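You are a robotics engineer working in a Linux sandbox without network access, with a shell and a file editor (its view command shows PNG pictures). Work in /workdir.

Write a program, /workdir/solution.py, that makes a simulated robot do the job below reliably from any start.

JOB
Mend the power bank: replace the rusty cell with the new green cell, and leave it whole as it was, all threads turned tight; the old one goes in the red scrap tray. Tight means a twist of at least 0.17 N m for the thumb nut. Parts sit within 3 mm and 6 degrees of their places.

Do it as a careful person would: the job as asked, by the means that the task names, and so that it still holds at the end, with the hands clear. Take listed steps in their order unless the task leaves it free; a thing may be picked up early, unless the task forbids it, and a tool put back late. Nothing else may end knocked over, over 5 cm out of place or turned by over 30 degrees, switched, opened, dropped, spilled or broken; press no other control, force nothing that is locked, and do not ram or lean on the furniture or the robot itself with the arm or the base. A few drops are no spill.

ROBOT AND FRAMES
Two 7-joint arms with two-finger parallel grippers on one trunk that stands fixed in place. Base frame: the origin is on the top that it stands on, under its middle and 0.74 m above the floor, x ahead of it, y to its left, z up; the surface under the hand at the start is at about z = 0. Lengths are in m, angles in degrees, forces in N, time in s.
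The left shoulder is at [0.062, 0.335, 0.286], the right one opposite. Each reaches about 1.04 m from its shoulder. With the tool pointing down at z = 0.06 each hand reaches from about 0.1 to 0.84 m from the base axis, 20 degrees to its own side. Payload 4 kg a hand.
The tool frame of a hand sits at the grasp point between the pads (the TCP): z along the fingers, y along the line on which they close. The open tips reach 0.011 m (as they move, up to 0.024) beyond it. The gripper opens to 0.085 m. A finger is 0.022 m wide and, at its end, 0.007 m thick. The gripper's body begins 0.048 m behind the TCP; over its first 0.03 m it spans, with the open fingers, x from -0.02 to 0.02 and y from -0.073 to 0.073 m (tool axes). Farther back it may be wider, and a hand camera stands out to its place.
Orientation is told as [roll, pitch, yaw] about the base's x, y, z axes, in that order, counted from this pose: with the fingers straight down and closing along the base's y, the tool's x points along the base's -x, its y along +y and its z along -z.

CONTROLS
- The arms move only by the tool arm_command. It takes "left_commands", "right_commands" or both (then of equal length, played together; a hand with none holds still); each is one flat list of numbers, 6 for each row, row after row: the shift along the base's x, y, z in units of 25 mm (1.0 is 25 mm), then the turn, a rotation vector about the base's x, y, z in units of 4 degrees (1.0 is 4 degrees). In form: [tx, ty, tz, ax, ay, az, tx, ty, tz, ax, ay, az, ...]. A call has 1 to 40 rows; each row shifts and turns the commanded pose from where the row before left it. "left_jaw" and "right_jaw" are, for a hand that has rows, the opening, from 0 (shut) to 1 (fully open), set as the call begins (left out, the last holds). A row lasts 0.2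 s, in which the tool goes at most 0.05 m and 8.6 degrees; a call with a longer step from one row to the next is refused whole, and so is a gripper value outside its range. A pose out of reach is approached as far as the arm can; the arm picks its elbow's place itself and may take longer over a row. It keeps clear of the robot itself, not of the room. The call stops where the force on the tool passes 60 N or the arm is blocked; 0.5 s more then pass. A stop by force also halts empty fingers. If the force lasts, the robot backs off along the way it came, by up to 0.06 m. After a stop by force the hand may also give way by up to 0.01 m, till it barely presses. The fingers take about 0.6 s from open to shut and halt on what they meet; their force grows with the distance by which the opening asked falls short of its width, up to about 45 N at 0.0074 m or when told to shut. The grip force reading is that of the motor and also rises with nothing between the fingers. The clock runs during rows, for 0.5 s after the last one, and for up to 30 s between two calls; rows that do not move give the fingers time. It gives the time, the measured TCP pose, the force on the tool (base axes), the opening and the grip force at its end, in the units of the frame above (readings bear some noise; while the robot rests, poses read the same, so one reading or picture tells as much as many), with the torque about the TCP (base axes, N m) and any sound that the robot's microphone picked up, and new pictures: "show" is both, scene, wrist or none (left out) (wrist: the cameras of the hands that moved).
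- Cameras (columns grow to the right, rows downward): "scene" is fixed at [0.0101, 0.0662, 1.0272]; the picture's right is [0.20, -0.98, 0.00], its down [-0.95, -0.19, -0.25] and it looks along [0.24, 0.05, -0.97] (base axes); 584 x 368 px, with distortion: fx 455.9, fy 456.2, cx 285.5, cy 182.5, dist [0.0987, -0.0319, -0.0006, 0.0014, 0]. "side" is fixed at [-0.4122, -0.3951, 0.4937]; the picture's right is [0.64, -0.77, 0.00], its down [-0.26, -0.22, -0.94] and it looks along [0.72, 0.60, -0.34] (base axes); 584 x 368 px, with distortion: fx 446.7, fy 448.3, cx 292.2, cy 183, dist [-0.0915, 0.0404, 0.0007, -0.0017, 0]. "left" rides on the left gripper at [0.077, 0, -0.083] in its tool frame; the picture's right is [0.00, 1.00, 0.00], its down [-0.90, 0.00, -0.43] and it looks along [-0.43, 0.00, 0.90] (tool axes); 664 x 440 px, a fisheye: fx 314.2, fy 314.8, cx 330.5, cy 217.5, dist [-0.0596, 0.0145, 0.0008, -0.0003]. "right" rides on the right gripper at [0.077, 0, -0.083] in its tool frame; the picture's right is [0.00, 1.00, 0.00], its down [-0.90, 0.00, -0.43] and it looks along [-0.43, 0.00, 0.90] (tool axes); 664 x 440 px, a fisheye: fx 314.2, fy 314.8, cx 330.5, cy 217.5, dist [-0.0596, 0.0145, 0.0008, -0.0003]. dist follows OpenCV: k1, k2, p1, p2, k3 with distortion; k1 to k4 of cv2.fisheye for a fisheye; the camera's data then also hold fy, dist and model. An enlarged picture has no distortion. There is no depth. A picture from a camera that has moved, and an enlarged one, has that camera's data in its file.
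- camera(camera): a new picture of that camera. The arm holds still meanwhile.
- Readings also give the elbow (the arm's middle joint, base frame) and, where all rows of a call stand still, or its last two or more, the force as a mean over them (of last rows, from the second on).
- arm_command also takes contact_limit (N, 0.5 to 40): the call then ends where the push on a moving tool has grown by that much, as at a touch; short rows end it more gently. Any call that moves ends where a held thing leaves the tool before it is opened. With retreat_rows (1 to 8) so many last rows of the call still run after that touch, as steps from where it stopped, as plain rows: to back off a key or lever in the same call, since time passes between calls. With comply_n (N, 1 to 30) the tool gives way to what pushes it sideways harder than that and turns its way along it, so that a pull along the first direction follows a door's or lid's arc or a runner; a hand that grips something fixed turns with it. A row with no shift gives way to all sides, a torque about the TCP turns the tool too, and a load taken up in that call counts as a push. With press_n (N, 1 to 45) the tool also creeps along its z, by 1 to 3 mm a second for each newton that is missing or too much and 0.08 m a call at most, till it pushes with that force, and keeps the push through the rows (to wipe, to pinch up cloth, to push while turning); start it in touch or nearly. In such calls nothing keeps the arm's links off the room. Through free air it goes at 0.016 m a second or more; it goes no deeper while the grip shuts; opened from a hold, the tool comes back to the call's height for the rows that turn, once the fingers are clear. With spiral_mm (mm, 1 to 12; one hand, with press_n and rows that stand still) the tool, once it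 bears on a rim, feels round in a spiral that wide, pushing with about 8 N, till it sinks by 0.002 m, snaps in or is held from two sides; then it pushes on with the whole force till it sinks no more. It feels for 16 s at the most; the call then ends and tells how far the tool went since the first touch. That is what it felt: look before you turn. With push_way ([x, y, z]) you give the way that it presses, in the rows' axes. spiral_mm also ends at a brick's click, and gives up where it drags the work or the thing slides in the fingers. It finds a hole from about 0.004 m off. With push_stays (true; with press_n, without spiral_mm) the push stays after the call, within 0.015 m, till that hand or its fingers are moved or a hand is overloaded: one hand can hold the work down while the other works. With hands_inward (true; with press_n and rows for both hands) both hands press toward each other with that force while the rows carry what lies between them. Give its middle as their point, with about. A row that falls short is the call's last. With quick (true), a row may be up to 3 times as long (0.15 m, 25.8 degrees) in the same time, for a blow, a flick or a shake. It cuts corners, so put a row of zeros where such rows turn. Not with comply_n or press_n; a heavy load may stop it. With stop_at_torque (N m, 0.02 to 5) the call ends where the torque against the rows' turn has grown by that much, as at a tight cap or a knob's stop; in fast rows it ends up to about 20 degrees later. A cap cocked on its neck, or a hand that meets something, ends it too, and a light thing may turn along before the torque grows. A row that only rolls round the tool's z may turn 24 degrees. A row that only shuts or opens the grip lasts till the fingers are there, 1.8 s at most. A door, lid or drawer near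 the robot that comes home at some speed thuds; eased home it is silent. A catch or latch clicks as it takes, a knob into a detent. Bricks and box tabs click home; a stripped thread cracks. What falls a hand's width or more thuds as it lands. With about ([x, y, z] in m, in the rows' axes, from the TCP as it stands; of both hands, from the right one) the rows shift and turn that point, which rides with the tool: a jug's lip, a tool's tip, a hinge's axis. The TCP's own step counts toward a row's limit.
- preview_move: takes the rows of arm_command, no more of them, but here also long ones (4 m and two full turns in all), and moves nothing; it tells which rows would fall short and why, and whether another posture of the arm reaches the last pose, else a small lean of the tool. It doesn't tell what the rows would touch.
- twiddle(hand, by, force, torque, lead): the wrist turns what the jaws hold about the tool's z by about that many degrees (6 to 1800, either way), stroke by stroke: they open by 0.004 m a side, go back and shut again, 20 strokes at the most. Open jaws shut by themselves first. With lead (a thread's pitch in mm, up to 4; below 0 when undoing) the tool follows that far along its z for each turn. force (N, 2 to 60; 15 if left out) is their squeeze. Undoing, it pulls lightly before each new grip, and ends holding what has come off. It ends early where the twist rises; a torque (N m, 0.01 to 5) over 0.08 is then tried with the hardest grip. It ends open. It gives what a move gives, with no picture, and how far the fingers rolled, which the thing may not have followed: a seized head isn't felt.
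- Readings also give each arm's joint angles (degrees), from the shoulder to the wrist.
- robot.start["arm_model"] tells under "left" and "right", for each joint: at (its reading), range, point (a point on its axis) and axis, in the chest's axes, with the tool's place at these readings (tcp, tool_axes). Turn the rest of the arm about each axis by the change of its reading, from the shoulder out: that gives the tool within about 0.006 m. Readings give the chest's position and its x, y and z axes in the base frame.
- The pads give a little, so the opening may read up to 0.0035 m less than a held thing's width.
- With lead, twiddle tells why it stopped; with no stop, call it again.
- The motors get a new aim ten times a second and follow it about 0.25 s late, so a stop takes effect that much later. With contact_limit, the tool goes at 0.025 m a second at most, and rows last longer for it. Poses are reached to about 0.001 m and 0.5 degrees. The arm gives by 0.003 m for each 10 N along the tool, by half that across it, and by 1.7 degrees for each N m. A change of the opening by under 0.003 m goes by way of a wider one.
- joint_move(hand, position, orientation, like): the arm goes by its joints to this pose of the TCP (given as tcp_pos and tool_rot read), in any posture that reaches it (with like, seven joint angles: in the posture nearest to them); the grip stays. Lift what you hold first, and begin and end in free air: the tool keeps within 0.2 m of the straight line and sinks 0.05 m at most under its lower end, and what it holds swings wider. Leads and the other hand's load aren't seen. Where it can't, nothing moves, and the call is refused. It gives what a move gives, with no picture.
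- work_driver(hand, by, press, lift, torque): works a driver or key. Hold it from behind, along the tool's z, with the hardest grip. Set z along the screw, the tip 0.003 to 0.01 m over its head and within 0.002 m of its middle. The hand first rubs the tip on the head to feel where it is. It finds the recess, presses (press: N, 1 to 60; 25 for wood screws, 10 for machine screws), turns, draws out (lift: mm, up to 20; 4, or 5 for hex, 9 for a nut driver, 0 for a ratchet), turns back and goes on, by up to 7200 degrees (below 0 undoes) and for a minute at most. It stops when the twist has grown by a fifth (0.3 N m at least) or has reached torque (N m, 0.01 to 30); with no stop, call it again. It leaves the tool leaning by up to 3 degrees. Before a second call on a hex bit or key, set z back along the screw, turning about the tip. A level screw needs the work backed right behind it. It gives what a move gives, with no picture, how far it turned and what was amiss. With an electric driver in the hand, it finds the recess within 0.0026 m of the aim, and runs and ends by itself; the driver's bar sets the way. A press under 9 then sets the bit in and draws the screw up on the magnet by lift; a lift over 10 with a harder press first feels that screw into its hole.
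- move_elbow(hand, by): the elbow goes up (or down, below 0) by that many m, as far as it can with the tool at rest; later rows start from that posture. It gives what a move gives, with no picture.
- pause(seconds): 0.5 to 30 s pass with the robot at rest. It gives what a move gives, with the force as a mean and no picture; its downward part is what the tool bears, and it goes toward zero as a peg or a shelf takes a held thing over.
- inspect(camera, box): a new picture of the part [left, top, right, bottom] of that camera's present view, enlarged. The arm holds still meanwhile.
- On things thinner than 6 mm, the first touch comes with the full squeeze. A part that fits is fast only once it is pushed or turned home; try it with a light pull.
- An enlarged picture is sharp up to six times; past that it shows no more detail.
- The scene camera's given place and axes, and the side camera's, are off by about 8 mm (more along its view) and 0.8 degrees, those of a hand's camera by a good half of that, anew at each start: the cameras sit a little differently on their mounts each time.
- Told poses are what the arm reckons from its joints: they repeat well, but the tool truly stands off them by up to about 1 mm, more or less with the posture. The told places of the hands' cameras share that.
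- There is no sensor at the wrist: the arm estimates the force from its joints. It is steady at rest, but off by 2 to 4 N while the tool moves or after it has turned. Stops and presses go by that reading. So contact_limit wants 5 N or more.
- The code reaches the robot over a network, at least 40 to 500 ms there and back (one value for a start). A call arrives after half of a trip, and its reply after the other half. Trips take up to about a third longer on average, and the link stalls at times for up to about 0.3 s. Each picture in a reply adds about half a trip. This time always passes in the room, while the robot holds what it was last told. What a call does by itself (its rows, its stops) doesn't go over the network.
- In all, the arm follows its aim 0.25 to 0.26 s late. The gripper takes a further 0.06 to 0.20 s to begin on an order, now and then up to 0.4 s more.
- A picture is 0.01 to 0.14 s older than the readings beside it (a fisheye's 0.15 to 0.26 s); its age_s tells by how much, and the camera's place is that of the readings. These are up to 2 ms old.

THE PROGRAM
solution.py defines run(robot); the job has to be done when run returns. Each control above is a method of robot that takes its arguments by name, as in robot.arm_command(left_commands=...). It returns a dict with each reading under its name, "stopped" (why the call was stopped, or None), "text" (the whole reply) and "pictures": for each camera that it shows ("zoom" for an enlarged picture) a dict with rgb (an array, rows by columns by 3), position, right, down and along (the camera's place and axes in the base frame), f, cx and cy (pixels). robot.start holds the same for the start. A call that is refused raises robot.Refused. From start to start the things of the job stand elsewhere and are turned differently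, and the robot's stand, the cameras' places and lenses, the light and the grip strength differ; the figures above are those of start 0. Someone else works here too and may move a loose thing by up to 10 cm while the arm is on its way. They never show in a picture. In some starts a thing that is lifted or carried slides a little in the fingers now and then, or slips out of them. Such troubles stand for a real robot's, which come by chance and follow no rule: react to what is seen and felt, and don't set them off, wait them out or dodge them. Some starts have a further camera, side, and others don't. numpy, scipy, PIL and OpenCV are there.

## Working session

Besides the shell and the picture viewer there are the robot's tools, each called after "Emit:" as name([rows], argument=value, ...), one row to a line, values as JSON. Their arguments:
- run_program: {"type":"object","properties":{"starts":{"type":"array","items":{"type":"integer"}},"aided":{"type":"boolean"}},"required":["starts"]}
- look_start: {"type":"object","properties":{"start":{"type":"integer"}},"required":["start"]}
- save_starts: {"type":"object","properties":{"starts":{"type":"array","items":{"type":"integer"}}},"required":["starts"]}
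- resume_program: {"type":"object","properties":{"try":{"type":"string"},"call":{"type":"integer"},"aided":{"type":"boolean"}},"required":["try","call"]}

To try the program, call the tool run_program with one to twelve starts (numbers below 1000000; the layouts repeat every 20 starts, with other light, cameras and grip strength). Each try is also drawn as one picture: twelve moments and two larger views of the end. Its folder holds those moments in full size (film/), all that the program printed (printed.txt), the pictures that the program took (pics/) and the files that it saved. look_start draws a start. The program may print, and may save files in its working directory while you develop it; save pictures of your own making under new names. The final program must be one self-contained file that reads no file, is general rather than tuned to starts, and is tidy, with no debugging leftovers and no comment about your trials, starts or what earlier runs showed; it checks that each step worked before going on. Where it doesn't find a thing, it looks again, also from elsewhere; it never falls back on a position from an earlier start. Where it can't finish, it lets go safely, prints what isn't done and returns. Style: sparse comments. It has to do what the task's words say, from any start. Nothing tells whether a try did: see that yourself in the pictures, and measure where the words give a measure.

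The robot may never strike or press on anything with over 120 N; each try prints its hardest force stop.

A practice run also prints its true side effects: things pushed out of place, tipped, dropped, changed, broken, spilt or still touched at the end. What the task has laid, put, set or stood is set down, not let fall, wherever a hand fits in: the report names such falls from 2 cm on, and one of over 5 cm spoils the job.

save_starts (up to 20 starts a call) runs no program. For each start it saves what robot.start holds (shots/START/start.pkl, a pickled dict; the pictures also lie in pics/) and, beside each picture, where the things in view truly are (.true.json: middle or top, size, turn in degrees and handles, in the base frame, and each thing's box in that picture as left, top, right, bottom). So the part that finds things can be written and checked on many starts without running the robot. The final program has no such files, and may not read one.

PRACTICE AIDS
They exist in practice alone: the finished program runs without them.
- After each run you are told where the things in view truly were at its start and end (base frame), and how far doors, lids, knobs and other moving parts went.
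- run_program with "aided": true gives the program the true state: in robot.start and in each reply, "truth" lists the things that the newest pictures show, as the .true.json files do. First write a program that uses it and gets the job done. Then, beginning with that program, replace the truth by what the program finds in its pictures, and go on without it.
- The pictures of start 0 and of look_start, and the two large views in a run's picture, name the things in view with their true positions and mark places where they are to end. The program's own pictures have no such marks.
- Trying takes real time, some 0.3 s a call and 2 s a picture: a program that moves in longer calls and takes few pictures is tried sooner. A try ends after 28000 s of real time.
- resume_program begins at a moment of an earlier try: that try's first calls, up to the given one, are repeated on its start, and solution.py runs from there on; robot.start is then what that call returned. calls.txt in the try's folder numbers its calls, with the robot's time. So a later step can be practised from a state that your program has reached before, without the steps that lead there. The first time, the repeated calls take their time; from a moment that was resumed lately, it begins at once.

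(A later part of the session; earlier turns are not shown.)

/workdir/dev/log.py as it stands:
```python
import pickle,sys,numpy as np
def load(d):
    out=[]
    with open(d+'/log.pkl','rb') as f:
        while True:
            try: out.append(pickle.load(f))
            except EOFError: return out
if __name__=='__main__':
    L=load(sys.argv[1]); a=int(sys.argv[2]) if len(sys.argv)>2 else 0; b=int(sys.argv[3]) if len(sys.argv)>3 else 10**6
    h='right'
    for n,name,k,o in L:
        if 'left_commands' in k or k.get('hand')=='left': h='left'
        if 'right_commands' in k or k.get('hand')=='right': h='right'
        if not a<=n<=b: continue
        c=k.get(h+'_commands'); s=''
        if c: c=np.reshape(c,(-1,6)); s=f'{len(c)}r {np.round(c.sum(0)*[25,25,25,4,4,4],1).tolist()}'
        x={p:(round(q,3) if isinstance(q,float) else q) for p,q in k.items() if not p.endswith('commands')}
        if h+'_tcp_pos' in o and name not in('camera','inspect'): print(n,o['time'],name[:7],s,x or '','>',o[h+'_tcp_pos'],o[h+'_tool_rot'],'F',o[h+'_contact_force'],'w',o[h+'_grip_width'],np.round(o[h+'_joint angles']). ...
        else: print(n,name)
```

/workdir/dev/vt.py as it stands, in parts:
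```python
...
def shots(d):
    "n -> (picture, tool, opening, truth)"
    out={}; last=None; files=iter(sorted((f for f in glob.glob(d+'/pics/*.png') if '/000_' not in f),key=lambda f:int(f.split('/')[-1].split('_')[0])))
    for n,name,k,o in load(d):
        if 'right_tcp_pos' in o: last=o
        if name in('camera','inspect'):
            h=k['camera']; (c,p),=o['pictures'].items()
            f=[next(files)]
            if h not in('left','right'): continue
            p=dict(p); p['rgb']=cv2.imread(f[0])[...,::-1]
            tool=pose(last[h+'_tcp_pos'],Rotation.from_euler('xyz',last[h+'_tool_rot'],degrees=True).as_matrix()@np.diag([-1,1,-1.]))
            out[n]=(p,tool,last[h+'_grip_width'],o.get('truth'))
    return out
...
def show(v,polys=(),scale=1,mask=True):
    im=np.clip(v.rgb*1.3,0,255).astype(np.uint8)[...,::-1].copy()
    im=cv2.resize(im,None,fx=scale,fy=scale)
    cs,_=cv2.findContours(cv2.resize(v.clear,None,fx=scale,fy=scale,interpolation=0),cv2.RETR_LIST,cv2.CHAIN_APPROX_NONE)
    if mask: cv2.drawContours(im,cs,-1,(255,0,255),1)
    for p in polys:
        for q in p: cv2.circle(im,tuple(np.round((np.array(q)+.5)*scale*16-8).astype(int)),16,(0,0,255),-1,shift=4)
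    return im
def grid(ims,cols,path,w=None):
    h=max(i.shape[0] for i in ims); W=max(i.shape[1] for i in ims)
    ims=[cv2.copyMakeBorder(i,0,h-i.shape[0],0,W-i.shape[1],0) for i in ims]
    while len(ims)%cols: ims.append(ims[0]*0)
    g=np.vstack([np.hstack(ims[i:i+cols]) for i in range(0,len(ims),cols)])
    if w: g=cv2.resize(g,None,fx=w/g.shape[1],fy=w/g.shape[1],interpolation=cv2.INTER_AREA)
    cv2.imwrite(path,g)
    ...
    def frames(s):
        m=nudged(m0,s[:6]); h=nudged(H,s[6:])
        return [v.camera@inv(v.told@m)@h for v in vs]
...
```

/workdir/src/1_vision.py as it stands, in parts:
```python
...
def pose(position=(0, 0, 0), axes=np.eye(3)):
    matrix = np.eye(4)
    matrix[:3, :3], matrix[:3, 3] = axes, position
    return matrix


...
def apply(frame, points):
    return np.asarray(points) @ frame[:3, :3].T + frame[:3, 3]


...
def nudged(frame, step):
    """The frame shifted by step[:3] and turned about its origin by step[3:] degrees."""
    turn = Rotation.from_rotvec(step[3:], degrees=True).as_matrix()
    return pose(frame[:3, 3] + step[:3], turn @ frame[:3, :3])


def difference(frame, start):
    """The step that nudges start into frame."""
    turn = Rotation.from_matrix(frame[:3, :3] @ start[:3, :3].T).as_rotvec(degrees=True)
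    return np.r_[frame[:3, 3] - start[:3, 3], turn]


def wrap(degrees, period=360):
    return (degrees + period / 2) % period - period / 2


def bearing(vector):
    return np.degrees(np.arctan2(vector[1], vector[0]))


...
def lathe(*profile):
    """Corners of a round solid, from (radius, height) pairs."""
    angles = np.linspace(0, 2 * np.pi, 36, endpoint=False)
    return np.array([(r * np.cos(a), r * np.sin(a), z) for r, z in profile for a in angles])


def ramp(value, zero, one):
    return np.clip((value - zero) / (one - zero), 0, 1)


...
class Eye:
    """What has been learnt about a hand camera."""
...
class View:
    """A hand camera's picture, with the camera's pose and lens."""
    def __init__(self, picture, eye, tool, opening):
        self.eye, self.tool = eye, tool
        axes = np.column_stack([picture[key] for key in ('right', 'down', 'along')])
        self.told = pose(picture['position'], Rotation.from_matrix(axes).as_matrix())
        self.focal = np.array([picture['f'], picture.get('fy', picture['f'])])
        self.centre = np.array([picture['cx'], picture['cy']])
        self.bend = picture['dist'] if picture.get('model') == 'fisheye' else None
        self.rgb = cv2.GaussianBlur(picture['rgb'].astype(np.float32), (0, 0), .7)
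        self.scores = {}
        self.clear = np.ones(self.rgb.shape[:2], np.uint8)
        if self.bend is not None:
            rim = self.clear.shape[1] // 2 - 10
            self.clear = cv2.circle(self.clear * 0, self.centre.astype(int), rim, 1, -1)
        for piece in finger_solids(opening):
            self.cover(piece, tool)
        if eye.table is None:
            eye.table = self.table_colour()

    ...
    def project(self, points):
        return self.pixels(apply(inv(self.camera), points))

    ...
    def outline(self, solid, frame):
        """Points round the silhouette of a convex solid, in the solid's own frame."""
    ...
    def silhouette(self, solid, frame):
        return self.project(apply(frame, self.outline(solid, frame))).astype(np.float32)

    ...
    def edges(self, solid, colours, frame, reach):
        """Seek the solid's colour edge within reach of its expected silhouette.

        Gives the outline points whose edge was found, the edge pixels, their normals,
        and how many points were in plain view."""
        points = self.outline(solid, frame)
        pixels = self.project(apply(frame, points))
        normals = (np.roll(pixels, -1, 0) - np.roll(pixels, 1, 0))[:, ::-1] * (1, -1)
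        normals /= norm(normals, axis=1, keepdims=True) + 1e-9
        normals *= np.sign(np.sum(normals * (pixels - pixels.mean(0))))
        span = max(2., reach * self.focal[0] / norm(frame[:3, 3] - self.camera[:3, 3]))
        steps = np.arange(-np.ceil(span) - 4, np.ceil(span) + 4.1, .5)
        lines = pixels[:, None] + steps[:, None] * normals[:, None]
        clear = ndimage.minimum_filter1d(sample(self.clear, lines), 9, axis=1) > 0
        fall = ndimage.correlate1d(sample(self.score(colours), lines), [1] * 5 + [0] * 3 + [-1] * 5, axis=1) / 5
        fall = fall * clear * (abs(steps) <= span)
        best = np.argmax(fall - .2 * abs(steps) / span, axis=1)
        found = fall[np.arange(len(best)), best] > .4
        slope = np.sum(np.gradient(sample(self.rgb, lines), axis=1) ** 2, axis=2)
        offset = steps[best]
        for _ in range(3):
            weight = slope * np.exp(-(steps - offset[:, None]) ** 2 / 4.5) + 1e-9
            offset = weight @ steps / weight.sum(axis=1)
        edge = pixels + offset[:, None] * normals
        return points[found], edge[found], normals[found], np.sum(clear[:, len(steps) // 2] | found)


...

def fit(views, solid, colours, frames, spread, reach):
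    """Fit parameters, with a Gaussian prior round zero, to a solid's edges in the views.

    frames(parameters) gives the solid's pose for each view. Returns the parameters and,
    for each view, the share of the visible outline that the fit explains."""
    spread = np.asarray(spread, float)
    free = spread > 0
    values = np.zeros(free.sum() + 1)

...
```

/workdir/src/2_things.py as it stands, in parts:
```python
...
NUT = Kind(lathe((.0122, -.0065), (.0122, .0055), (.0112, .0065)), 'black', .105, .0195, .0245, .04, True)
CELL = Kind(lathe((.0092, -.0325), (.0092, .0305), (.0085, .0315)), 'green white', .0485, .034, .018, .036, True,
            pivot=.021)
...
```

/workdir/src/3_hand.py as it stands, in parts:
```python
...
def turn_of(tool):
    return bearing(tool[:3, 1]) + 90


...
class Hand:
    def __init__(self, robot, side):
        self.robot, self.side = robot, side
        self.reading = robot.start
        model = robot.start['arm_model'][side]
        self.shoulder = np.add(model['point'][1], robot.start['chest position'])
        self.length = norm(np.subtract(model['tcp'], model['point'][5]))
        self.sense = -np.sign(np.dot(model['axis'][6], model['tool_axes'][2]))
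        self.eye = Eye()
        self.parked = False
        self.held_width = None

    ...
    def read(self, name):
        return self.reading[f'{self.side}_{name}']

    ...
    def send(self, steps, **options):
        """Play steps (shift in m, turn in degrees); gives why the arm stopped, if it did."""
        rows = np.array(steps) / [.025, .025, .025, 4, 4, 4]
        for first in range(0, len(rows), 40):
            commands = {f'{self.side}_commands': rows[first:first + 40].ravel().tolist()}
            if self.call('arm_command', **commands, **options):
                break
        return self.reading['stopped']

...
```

```bash
cd /workdir && grep "grip err\|table err\|bank err\|locate" runs/017_start1/out.txt | cut -c1-170; cat > /tmp/a.py <<'EOF'
exec(open('/workdir/dev/vt.py').read())
st=pickle.load(open('runs/016_start1/state_7.pkl','rb')); eye=Eye(**st['hands'][0]['eye'])
d='runs/017_start1'
S=shots(d); ims=[]
H=pickle.load(open(d+'/holds.pkl','rb'))
for n,name,tag,hold in H:
    if tag=='grip': continue
    p,t,w,_=S[n]; v=View(p,eye,t,w)
    k=CELL if 'cell' in name else NUT
    sil=v.silhouette(k.solid,t@hold)[::2]
    ims.append(show(v,[sil],1,True))
grid(ims,4,'/tmp/m.png',1500)
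EOF
python3 /tmp/a.py
```

```text
[250 577s]    locate new cell True [380.9  78.5  32.1] 45.5 tilt 0.0 [0.66 0.8 ] err [-0.1  0.5 -0.9] yaw 0.0 Ttilt 0
[257 588s] grip err [ 0.   0.4 -0.9] yaw 0.0 Ttilt 0
[260 591s] table err [ 0.   0.7 -0.6] yaw 0.0 Ttilt 0
[264 598s] bank err [ 0.4 -0.  -0.6] yaw 0.0 Ttilt 0
[275 620s]    locate new cell True [380.4  78.5  32.1] 45.5 tilt 0.0 [0.55 0.84] err [-0.6  0.5 -0.9] yaw 0.0 Ttilt 0
[282 629s] grip err [ 0.   0.9 -0.9] yaw 0.0 Ttilt 1
[285 633s] table err [-0.2  0.7 -0.3] yaw 0.0 Ttilt 1
[289 640s] bank err [-0.2  0.5 -1.2] yaw 0.0 Ttilt 1
[301 663s]    locate new cell True [380.4  78.7  32.1] 45.5 tilt 0.0 [0.65 0.89] err [ 0.4  0.7 -0.9] yaw 0.0 Ttilt 0
[306 669s] grip err [ 0.5  0.7 -0.9] yaw 0.0 Ttilt 0
[309 673s] table err [ 0.6  0.2 -0.7] yaw 0.0 Ttilt 0
[313 680s] bank err [ 0.4  0.7 -0.4] yaw 0.0 Ttilt 0
[325 704s]    locate first thumb nut True [319.9 -70.3   6.9] 15.5 tilt 0.0 [0.89 0.89] err [-0.1  0.7 -0.1] yaw 0.0 Ttilt 0
[333 716s] grip err [-0.1 -0.3 -0.1] yaw 0.0 Ttilt 0
[336 719s] table err [-0.2  0.2  0.5] yaw 0.0 Ttilt 0
[340 725s] bank err [-0.1  0.5  0.9] yaw 0.0 Ttilt 0
[353 749s]    locate first thumb nut True [320.4 -68.9   7.2] 15.5 tilt 0.0 [0.89 0.91] err [-0.6  1.1  0.2] yaw 0.0 Ttilt 0
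[361 761s] grip err [-0.6 -0.   0.2] yaw 0.0 Ttilt 1
[364 765s] table err [-0.3  0.3  0.9] yaw 0.0 Ttilt 1
[368 771s] bank err [-0.6 -0.5  0.2] yaw 0.0 Ttilt 1
[381 794s]    locate first thumb nut True [320.8 -68.3   7.2] 15.5 tilt 0.0 [0.87 0.82] err [-0.2  0.7  0.2] yaw 0.0 Ttilt 0
[388 804s] grip err [-0.2 -0.3  0.2] yaw 0.0 Ttilt 0
[391 808s] table err [-0.6  0.   0.7] yaw 0.0 Ttilt 0
[395 814s] bank err [-0.3 -0.4  0.6] yaw 0.0 Ttilt 0
```

View /tmp/m.png

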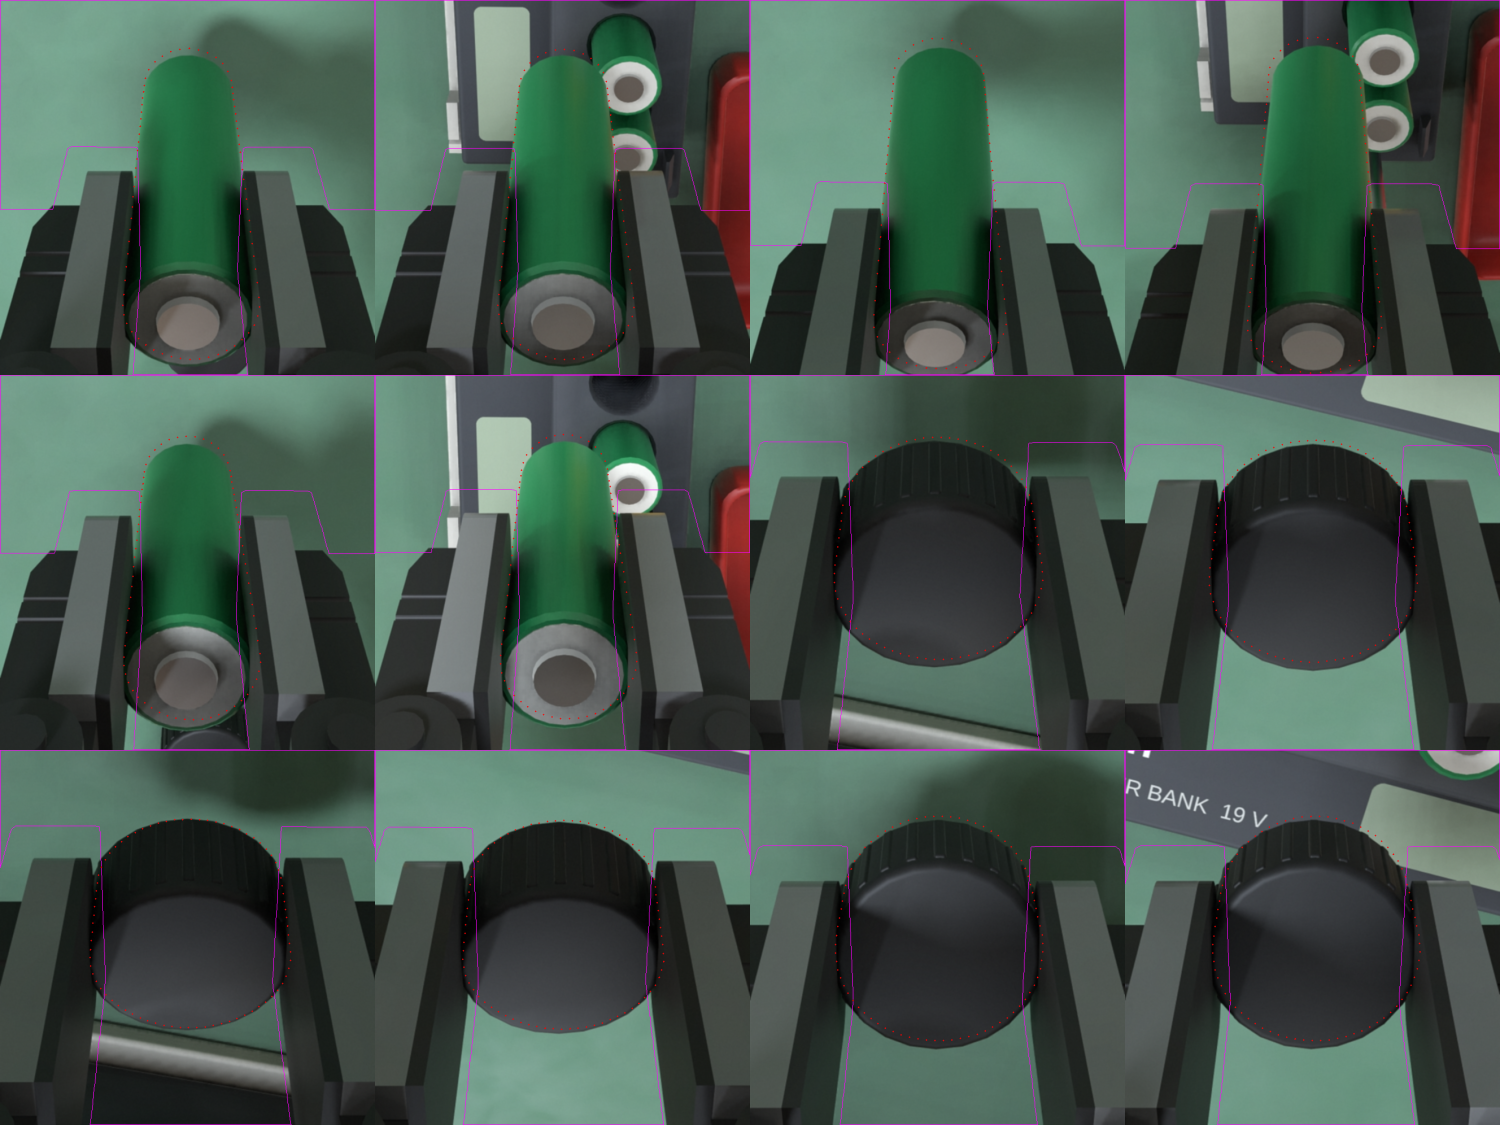

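```bash
cd /workdir && python3 - <<'EOF'
p='src/1_vision.py'; s=open(p).read()
i=s.index("def fit(views")
s=s[:i]+'''def fit(views, marks, frames, spread, reach):
    """Fit parameters, with a Gaussian prior round zero, to the edges of marks (solid, colours).

    frames(parameters) gives the marks' pose for each view. Returns the parameters and,
    for each view, the share of the visible outline that the fit explains."""
    spread = np.asarray(spread, float)
    free = spread > 0
    values = np.zeros(free.sum() + 1)

    def parameters(values):
        full = np.zeros(len(spread))
        full[free] = values[:-1] * spread[free]
        return full

    def edges(view, frame, reach):
        return [np.concatenate(part) for part in zip(*(view.edges(*mark, frame, reach) for mark in marks))]

    def misses(values):
        """Distances to the edges, in units of their noise; the last value swells the whole outline."""
        return [np.sum((view.project(apply(frame, points)) - edge) * normals, axis=1) / view.noise + values[-1] * .4
                for view, frame, (points, edge, normals, _) in zip(views, frames(parameters(values)), found)]

    def cost(values, slack):
        miss = np.concatenate(misses(values))
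        return np.r_[miss / np.sqrt(1 + abs(miss) / slack), values]

    for share, slack in (1, 3), (.6, 2), (.3, 1), (0, .4), (0, .4):
        found = [edges(view, frame, max(reach * share, .0012)) for view, frame in zip(views, frames(parameters(values)))]
        if sum(len(points) for points, *_ in found) < 8:
            return parameters(values), np.zeros(len(views))
        values = optimize.least_squares(cost, values, args=(slack,), method='lm', xtol=1e-4, ftol=1e-4).x
    return parameters(values), np.array([np.sum(abs(miss) < 1.2) / max(visible.sum(), 12)
                                         for miss, (*_, visible) in zip(misses(values), found)])


def refine(views, marks, frame, spread, reach):
    """Fit the pose of something that stands still; gives the pose and the fit's quality."""
    step, quality = fit(views, marks, lambda step: [nudged(frame, step)] * len(views), spread, reach)
    return nudged(frame, step), quality
'''
s=s.replace("normals[found], np.sum(clear[:, len(steps) // 2] | found)","normals[found], clear[:, len(steps) // 2] | found")
s=s.replace("and how many points were in plain view.","and which points were in plain view.")
s=s.replace("""        self.rgb = cv2.Gauss""","""        self.noise = 1 if self.bend is not None else 2
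        self.rgb = cv2.Gauss""")
s=s.replace("""    'bare':""","""    'grey': lambda r, b, light: ramp(r, -.4, -.2),
    'bare':""")
open(p,'w').write(s)
EOF
cat > /tmp/a.py <<'EOF'
exec(open('/workdir/dev/vt.py').read())
st=pickle.load(open('runs/016_start1/state_7.pkl','rb')); eye=Eye(**st['hands'][0]['eye'])
d='runs/017_start1'
S=shots(d); ims=[]
H=pickle.load(open(d+'/holds.pkl','rb'))
for R,Rb in (.0079,.0092),(.0079,.009),(.0078,.0091):
  print(R,Rb)
  for n,name,tag,hold in H:
    if 'cell' not in name: continue
    p,t,w,_=S[n]; v=View(p,eye,t,w)
    marks=[(lathe((Rb,-.0325),(Rb,-.005)),'green'),(lathe((R,.0315)),'grey')]
    out=[]
    for e in np.zeros(6),np.array([.002,0,.003,0,4,0]):
        h0=nudged(hold,e)
        s,q=fit([v],marks,lambda s:[t@nudged(h0,s)],(.002,.001,.003,0,4,0),.006); h=nudged(h0,s)
        out.append(f"{np.round(difference(h,hold)*[1e3,1e3,1e3,1,1,1],1)[[0,1,2,4]]} tip {np.round((apply(h,(0,0,-.0325))-apply(hold,(0,0,-.0325)))*1e3,1)} q{q[0]:.2f}")
    print(n,tag,*out)
    if Rb==.0091 and tag!='grip': ims.append(show(v,[v.silhouette(m[0],t@h)[::2] for m in marks],1,False)[:,150:520])
grid(ims,6,'/tmp/m.png',1500)
EOF
python3 /tmp/a.py
```

```text
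0.0079 0.0092
257 grip [-0.8 -0.4 -1.2 -0.3] tip [-0.9 -0.4 -1.2] q0.67 [-0.8 -0.4 -1.3 -0.3] tip [-0.9 -0.4 -1.3] q0.66
260 table [-1.  -0.1 -0.7 -0.4] tip [-1.3 -0.1 -0.7] q0.65 [-1.  -0.1 -0.7 -0.4] tip [-1.3 -0.1 -0.7] q0.65
264 bank [ 0.6 -0.4 -2.8 -1.1] tip [-0.  -0.4 -2.8] q0.67 [ 0.6 -0.4 -2.8 -1. ] tip [-0.  -0.4 -2.8] q0.67
282 grip [-1.4  0.3 -0.1  0.2] tip [-1.2  0.3 -0.1] q0.44 [-1.3  0.3 -0.1  0.2] tip [-1.2  0.3 -0.1] q0.43
285 table [-1.7  0.1 -0.5 -0.3] tip [-1.9  0.1 -0.4] q0.46 [-1.8  0.1 -0.4 -0.3] tip [-2.   0.1 -0.4] q0.47
289 bank [-1.   0.1 -1.1 -0.6] tip [-1.4  0.1 -1. ] q0.38 [-1.1  0.1 -0.9 -0.6] tip [-1.4  0.1 -0.9] q0.39
306 grip [-1.3 -0.4 -0.5  0.1] tip [-1.2 -0.4 -0.5] q0.41 [-1.3 -0.4 -0.5  0.1] tip [-1.2 -0.4 -0.5] q0.41
309 table [-1.8 -0.5 -0.3 -0.1] tip [-1.8 -0.5 -0.3] q0.44 [-1.8 -0.5 -0.3 -0.1] tip [-1.8 -0.5 -0.3] q0.44
313 bank [-0.9 -0.5 -1.  -0.5] tip [-1.2 -0.5 -1.1] q0.54 [-0.9 -0.5 -1.  -0.5] tip [-1.2 -0.5 -1.1] q0.54
0.0079 0.009
257 grip [-0.8 -0.4 -1.1 -0. ] tip [-0.8 -0.4 -1.1] q0.63 [-0.8 -0.4 -1.1 -0. ] tip [-0.8 -0.4 -1.1] q0.63
260 table [-1.  -0.2 -0.5 -0.2] tip [-1.2 -0.2 -0.5] q0.67 [-1.  -0.2 -0.5 -0.2] tip [-1.2 -0.2 -0.5] q0.67
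264 bank [ 0.7 -0.4 -2.7 -0.8] tip [ 0.2 -0.4 -2.7] q0.67 [ 0.7 -0.4 -2.8 -0.8] tip [ 0.2 -0.4 -2.8] q0.66
282 grip [-1.1  0.3 -0.3  0.2] tip [-1.   0.3 -0.3] q0.45 [-1.2  0.3 -0.2  0.3] tip [-1.   0.3 -0.2] q0.46
285 table [-1.7  0.1 -0.4 -0.2] tip [-1.8  0.1 -0.4] q0.43 [-1.8  0.1 -0.3 -0.1] tip [-1.8  0.1 -0.3] q0.44
289 bank [-0.9  0.1 -1.1 -0.5] tip [-1.2  0.1 -1.1] q0.43 [-0.6  0.1 -1.6 -0.7] tip [-1.   0.1 -1.6] q0.44
306 grip [-1.2 -0.3 -0.5  0.3] tip [-1.  -0.3 -0.5] q0.43 [-1.2 -0.4 -0.5  0.3] tip [-1.  -0.4 -0.5] q0.41
309 table [-1.6 -0.4 -0.3  0.1] tip [-1.6 -0.4 -0.3] q0.39 [-1.6 -0.4 -0.3  0.1] tip [-1.6 -0.4 -0.3] q0.39
313 bank [-0.8 -0.5 -1.  -0.3] tip [-1.  -0.5 -1.1] q0.60 [-0.8 -0.5 -1.1 -0.3] tip [-1.  -0.5 -1.1] q0.60
0.0078 0.0091
257 grip [-0.3 -0.4 -1.8 -0.5] tip [-0.6 -0.4 -1.8] q0.67 [-0.3 -0.4 -1.8 -0.5] tip [-0.6 -0.4 -1.8] q0.65
260 table [-0.6 -0.1 -1.2 -0.6] tip [-0.9 -0.1 -1.2] q0.63 [-0.6 -0.1 -1.2 -0.6] tip [-0.9 -0.1 -1.2] q0.63
264 bank [ 1.1 -0.4 -3.4 -1.3] tip [ 0.4 -0.4 -3.4] q0.68 [ 1.1 -0.4 -3.4 -1.3] tip [ 0.4 -0.4 -3.4] q0.69
282 grip [-0.9  0.3 -0.7 -0. ] tip [-0.9  0.3 -0.7] q0.43 [-1.   0.3 -0.5  0. ] tip [-1.   0.3 -0.5] q0.46
285 table [-1.4  0.1 -1.  -0.6] tip [-1.7  0.1 -1. ] q0.45 [-1.4  0.1 -1.  -0.6] tip [-1.7  0.1 -1. ] q0.45
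289 bank [-0.8  0.1 -1.3 -0.7] tip [-1.2  0.1 -1.2] q0.41 [-0.6  0.1 -1.5 -0.8] tip [-1.1  0.1 -1.5] q0.42
306 grip [-0.7 -0.4 -1.2 -0.1] tip [-0.8 -0.4 -1.2] q0.41 [-0.7 -0.4 -1.2 -0.1] tip [-0.8 -0.4 -1.2] q0.41
309 table [-1.2 -0.5 -1.  -0.3] tip [-1.3 -0.5 -1. ] q0.42 [-1.2 -0.5 -1.  -0.3] tip [-1.3 -0.5 -1. ] q0.42
313 bank [-0.3 -0.5 -1.7 -0.7] tip [-0.7 -0.5 -1.8] q0.53 [-0.3 -0.5 -1.8 -0.7] tip [-0.7 -0.5 -1.8] q0.53
```

View /tmp/m.png

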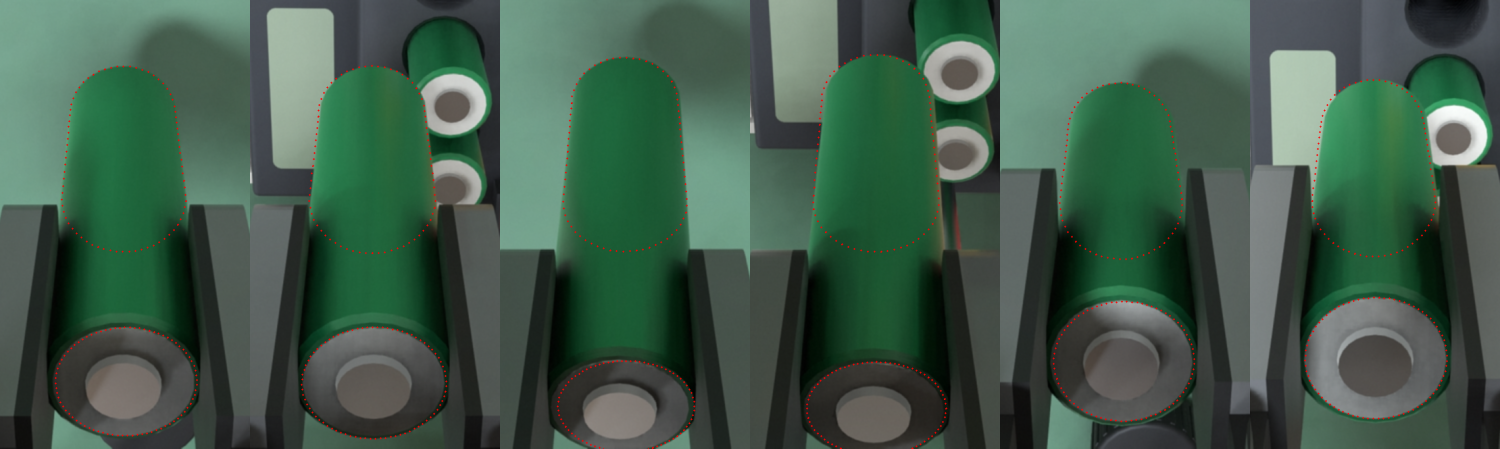

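```bash
cd /workdir && cat > /tmp/a.py <<'EOF'
exec(open('/workdir/dev/vt.py').read())
st=pickle.load(open('runs/016_start1/state_7.pkl','rb')); eye=Eye(**st['hands'][0]['eye'])
d='runs/017_start1'
S=shots(d); ims=[]
H=pickle.load(open(d+'/holds.pkl','rb'))
for solid in NUT.solid,lathe((.0125,-.0065),(.0125,.0055),(.0115,.0065)):
  print(solid[0])
  for n,name,tag,hold in H:
    if 'nut' not in name: continue
    p,t,w,_=S[n]; v=View(p,eye,t,w)
    marks=[(solid,'black')]
    out=[]
    for e in np.zeros(6),np.array([0,0,-.003,0,0,0]),np.array([0.002,0,0,0,6,0]):
        h0=nudged(hold,e)
        s,q=fit([v],marks,lambda s:[t@nudged(h0,s)],(.002,.0005,.003,0,4,0),.006); h=nudged(h0,s)
        out.append(f"{np.round(difference(h,hold)*[1e3,1e3,1e3,1,1,1],1)[[0,1,2,4]]} q{q[0]:.2f}")
    print(n,tag,*out)
EOF
python3 /tmp/a.py
```

```text
[ 0.0122  0.     -0.0065]
333 grip [ 0.6 -0.6 -1.7 -1.7] q0.71 [ 0.6 -0.6 -1.8 -1.9] q0.69 [ 0.7 -0.6 -2.  -0.7] q0.70
336 table [ 0.3 -0.4 -1.5 -0.9] q0.69 [ 0.4 -0.4 -1.5 -0.9] q0.67 [ 0.5 -0.4 -1.7 -0.3] q0.67
340 bank [ 0.6  0.  -1.9 -0.3] q0.93 [ 0.7  0.  -2.  -0.2] q0.94 [ 0.8 -0.  -2.2  0.7] q0.93
361 grip [ 0.8 -0.2 -1.7 -1.1] q0.87 [ 0.9 -0.2 -1.9 -0.9] q0.88 [ 1.1 -0.2 -2.1 -0.3] q0.88
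364 table [ 1.  -0.4 -1.6  0.7] q0.66 [ 1.1 -0.4 -1.7  0.9] q0.62 [ 1.3 -0.4 -2.   1.7] q0.62
368 bank [ 0.8 -0.5 -1.7  0.7] q0.92 [ 0.9 -0.5 -1.8  0.8] q0.93 [ 1.  -0.5 -2.   1.2] q0.92
388 grip [-10.6  -0.2   8.2  16.6] q0.49 [-10.1  -0.2   7.6  17.6] q0.51 [-9.8 -0.2  7.2 18.5] q0.51
391 table [-9.9 -0.1  7.6 15.9] q0.50 [-8.7 -0.   6.5 13.3] q0.50 [ 0.4 -0.2 -1.8  0.7] q0.63
395 bank [ 0.7 -0.4 -2.1 -0.6] q0.67 [ 0.8 -0.4 -2.1 -0.7] q0.68 [ 0.7 -0.4 -2.1  1.3] q0.70
[ 0.0125  0.     -0.0065]
333 grip [-0.7 -0.5 -0.1 -2. ] q0.72 [-0.7 -0.5 -0.1 -1.8] q0.69 [-0.7 -0.6 -0.2 -1.5] q0.69
336 table [-1.1 -0.4  0.3 -1.3] q0.66 [-1.  -0.4  0.2 -1.2] q0.66 [-0.9 -0.4  0.1 -0.6] q0.70
340 bank [-0.8  0.  -0.2 -0.8] q0.93 [-0.8  0.  -0.2 -0.9] q0.93 [-0.7  0.  -0.4 -0.2] q0.93
361 grip [-0.6 -0.2  0.1 -1.6] q0.90 [-0.4 -0.2 -0.2 -1. ] q0.91 [-0.2 -0.2 -0.4 -0.5] q0.90
364 table [-0.2 -0.4  0.   0.5] q0.63 [-0.1 -0.4 -0.1  0.7] q0.65 [-0.  -0.4 -0.3  1.2] q0.67
368 bank [-0.5 -0.5 -0.1  0.4] q0.92 [-0.4 -0.5 -0.1  0.4] q0.90 [-0.3 -0.5 -0.3  0.8] q0.91
388 grip [-11.6  -0.2   9.4  17.4] q0.50 [-11.1  -0.1   8.9  18.4] q0.53 [-10.9  -0.2   8.6  19.1] q0.52
391 table [-11.1  -0.    9.   16.8] q0.50 [-0.9 -0.2  0.1 -1.3] q0.63 [-0.9 -0.2  0.   0.1] q0.61
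395 bank [-0.6 -0.4 -0.2 -1.1] q0.70 [-0.6 -0.4 -0.3 -1.2] q0.70 [-0.7 -0.4 -0.2  0.6] q0.68
```

```bash
cd /workdir && python3 - <<'EOF'
import pickle,numpy as np
st=pickle.load(open('runs/016_start1/state_7.pkl','rb'))
m=st['start']['arm_model']['right']
print(m['range']); print(np.round(m['point'],3).tolist()); print(m['tcp'])
import sys; sys.path.insert(0,'dev')
from log import load
exec(''.join(open(f).read() for f in ['src/1_vision.py','src/2_things.py','src/3_hand.py']))
sh=np.add(m['point'][1],st['start']['chest position']); L=norm(np.subtract(m['tcp'],m['point'][5]))
up=norm(np.subtract(m['point'][3],m['point'][1])); fo=norm(np.subtract(m['point'][5],m['point'][3])); print(L,up,fo)
k=0
for n,name,kw,o in load('runs/016_start3'):
    if 'right_tcp_pos' not in o or name!='arm_command': continue
    k+=1
    if k%16: continue
    t=pose(o['right_tcp_pos'],Rotation.from_euler('xyz',o['right_tool_rot'],degrees=True).as_matrix()@np.diag([-1,1,-1.]))
    w=t[:3,3]-L*t[:3,2]-sh; r=norm(w); al=w/r; u=np.array([0,0,1.])-al*al[2]; u/=norm(u)
    a=(fo**2+r*r-up**2)/2/r; f=(a*al-np.sqrt(max(fo*fo-a*a,0))*u)/fo; x=f@t[:3,:3]
    print(n,np.round(t[:3,3],2),'r',round(r,2),'bend',round(np.degrees(np.arccos(x[2]))),'tw',round(bearing(x)),'old',round(wrap(turn_of(t)-bearing(w))),np.round(o['right_joint angles']).astype(int))
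EOF
```

```text
[[-175.0, 175.0], [-126.0, 126.0], [-175.0, 175.0], [2.0, 145.0], [-175.0, 175.0], [-117.0, 117.0], [-175.0, 175.0]]
[[0.06, -0.33, -0.128], [0.063, -0.335, 0.0], [0.102, -0.319, 0.206], [0.141, -0.293, 0.411], [0.326, -0.387, 0.394], [0.419, -0.438, 0.386], [0.419, -0.438, 0.219]]
[0.4195, -0.4382, 0.0766]
0.3095004038769578 0.4208526939440925 0.31438505053516774
23 [0.21 0.04 0.27] r 0.5 bend 68 tw 11 old 11 [ 24  28 -66  95  27  74 -15]
45 [0.23 0.13 0.13] r 0.51 bend 51 tw -110 old -110 [105  48  62  95 -46  66 -71]
61 [0.23 0.13 0.13] r 0.51 bend 52 tw -110 old -111 [106  49  66  95 -48  69 -70]
77 [0.23 0.13 0.13] r 0.51 bend 53 tw -110 old -110 [106  49  65  95 -47  68 -70]
97 [ 0.23 -0.01  0.17] r 0.42 bend 49 tw -111 old -111 [  74   18   15  114   -6   49 -103]
114 [ 0.23 -0.01  0.13] r 0.39 bend 39 tw -111 old -111 [106  32  63 120 -39  50 -69]
130 [ 0.23 -0.01  0.13] r 0.39 bend 40 tw -111 old -111 [106  33  62 119 -38  51 -69]
148 [0.24 0.15 0.22] r 0.57 bend 69 tw -78 old -78 [ 66  32  -6  79   3  69 -80]
171 [0.1  0.17 0.05] r 0.51 bend 43 tw -26 old -26 [ 75  46 -18  94  18  44 -40]
189 [0.23 0.06 0.15] r 0.46 bend 50 tw 22 old 22 [ 46  29 -29 103  18  52   6]
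211 [0.23 0.06 0.16] r 0.47 bend 52 tw 22 old 23 [ 46  28 -29 102  17  53   7]
231 [ 0.32 -0.19  0.13] r 0.32 bend 34 tw 33 old 32 [ 10  16 -20 130   8  35  24]
253 [0.23 0.05 0.13] r 0.4 bend 33 tw 32 old 26 [ 42  27 -28 115  16  33  10]
276 [0.23 0.05 0.13] r 0.39 bend 30 tw 35 old 27 [ 40  25 -30 117  15  31  12]
300 [0.34 0.04 0.11] r 0.43 bend 31 tw 57 old 43 [ 26  33 -30 110  13  31  29]
324 [0.23 0.06 0.16] r 0.47 bend 52 tw 22 old 22 [ 41  30 -36 102  21  55   3]
351 [0.23 0.06 0.16] r 0.47 bend 51 tw 23 old 23 [ 36  33 -46 102  28  56  -3]
```

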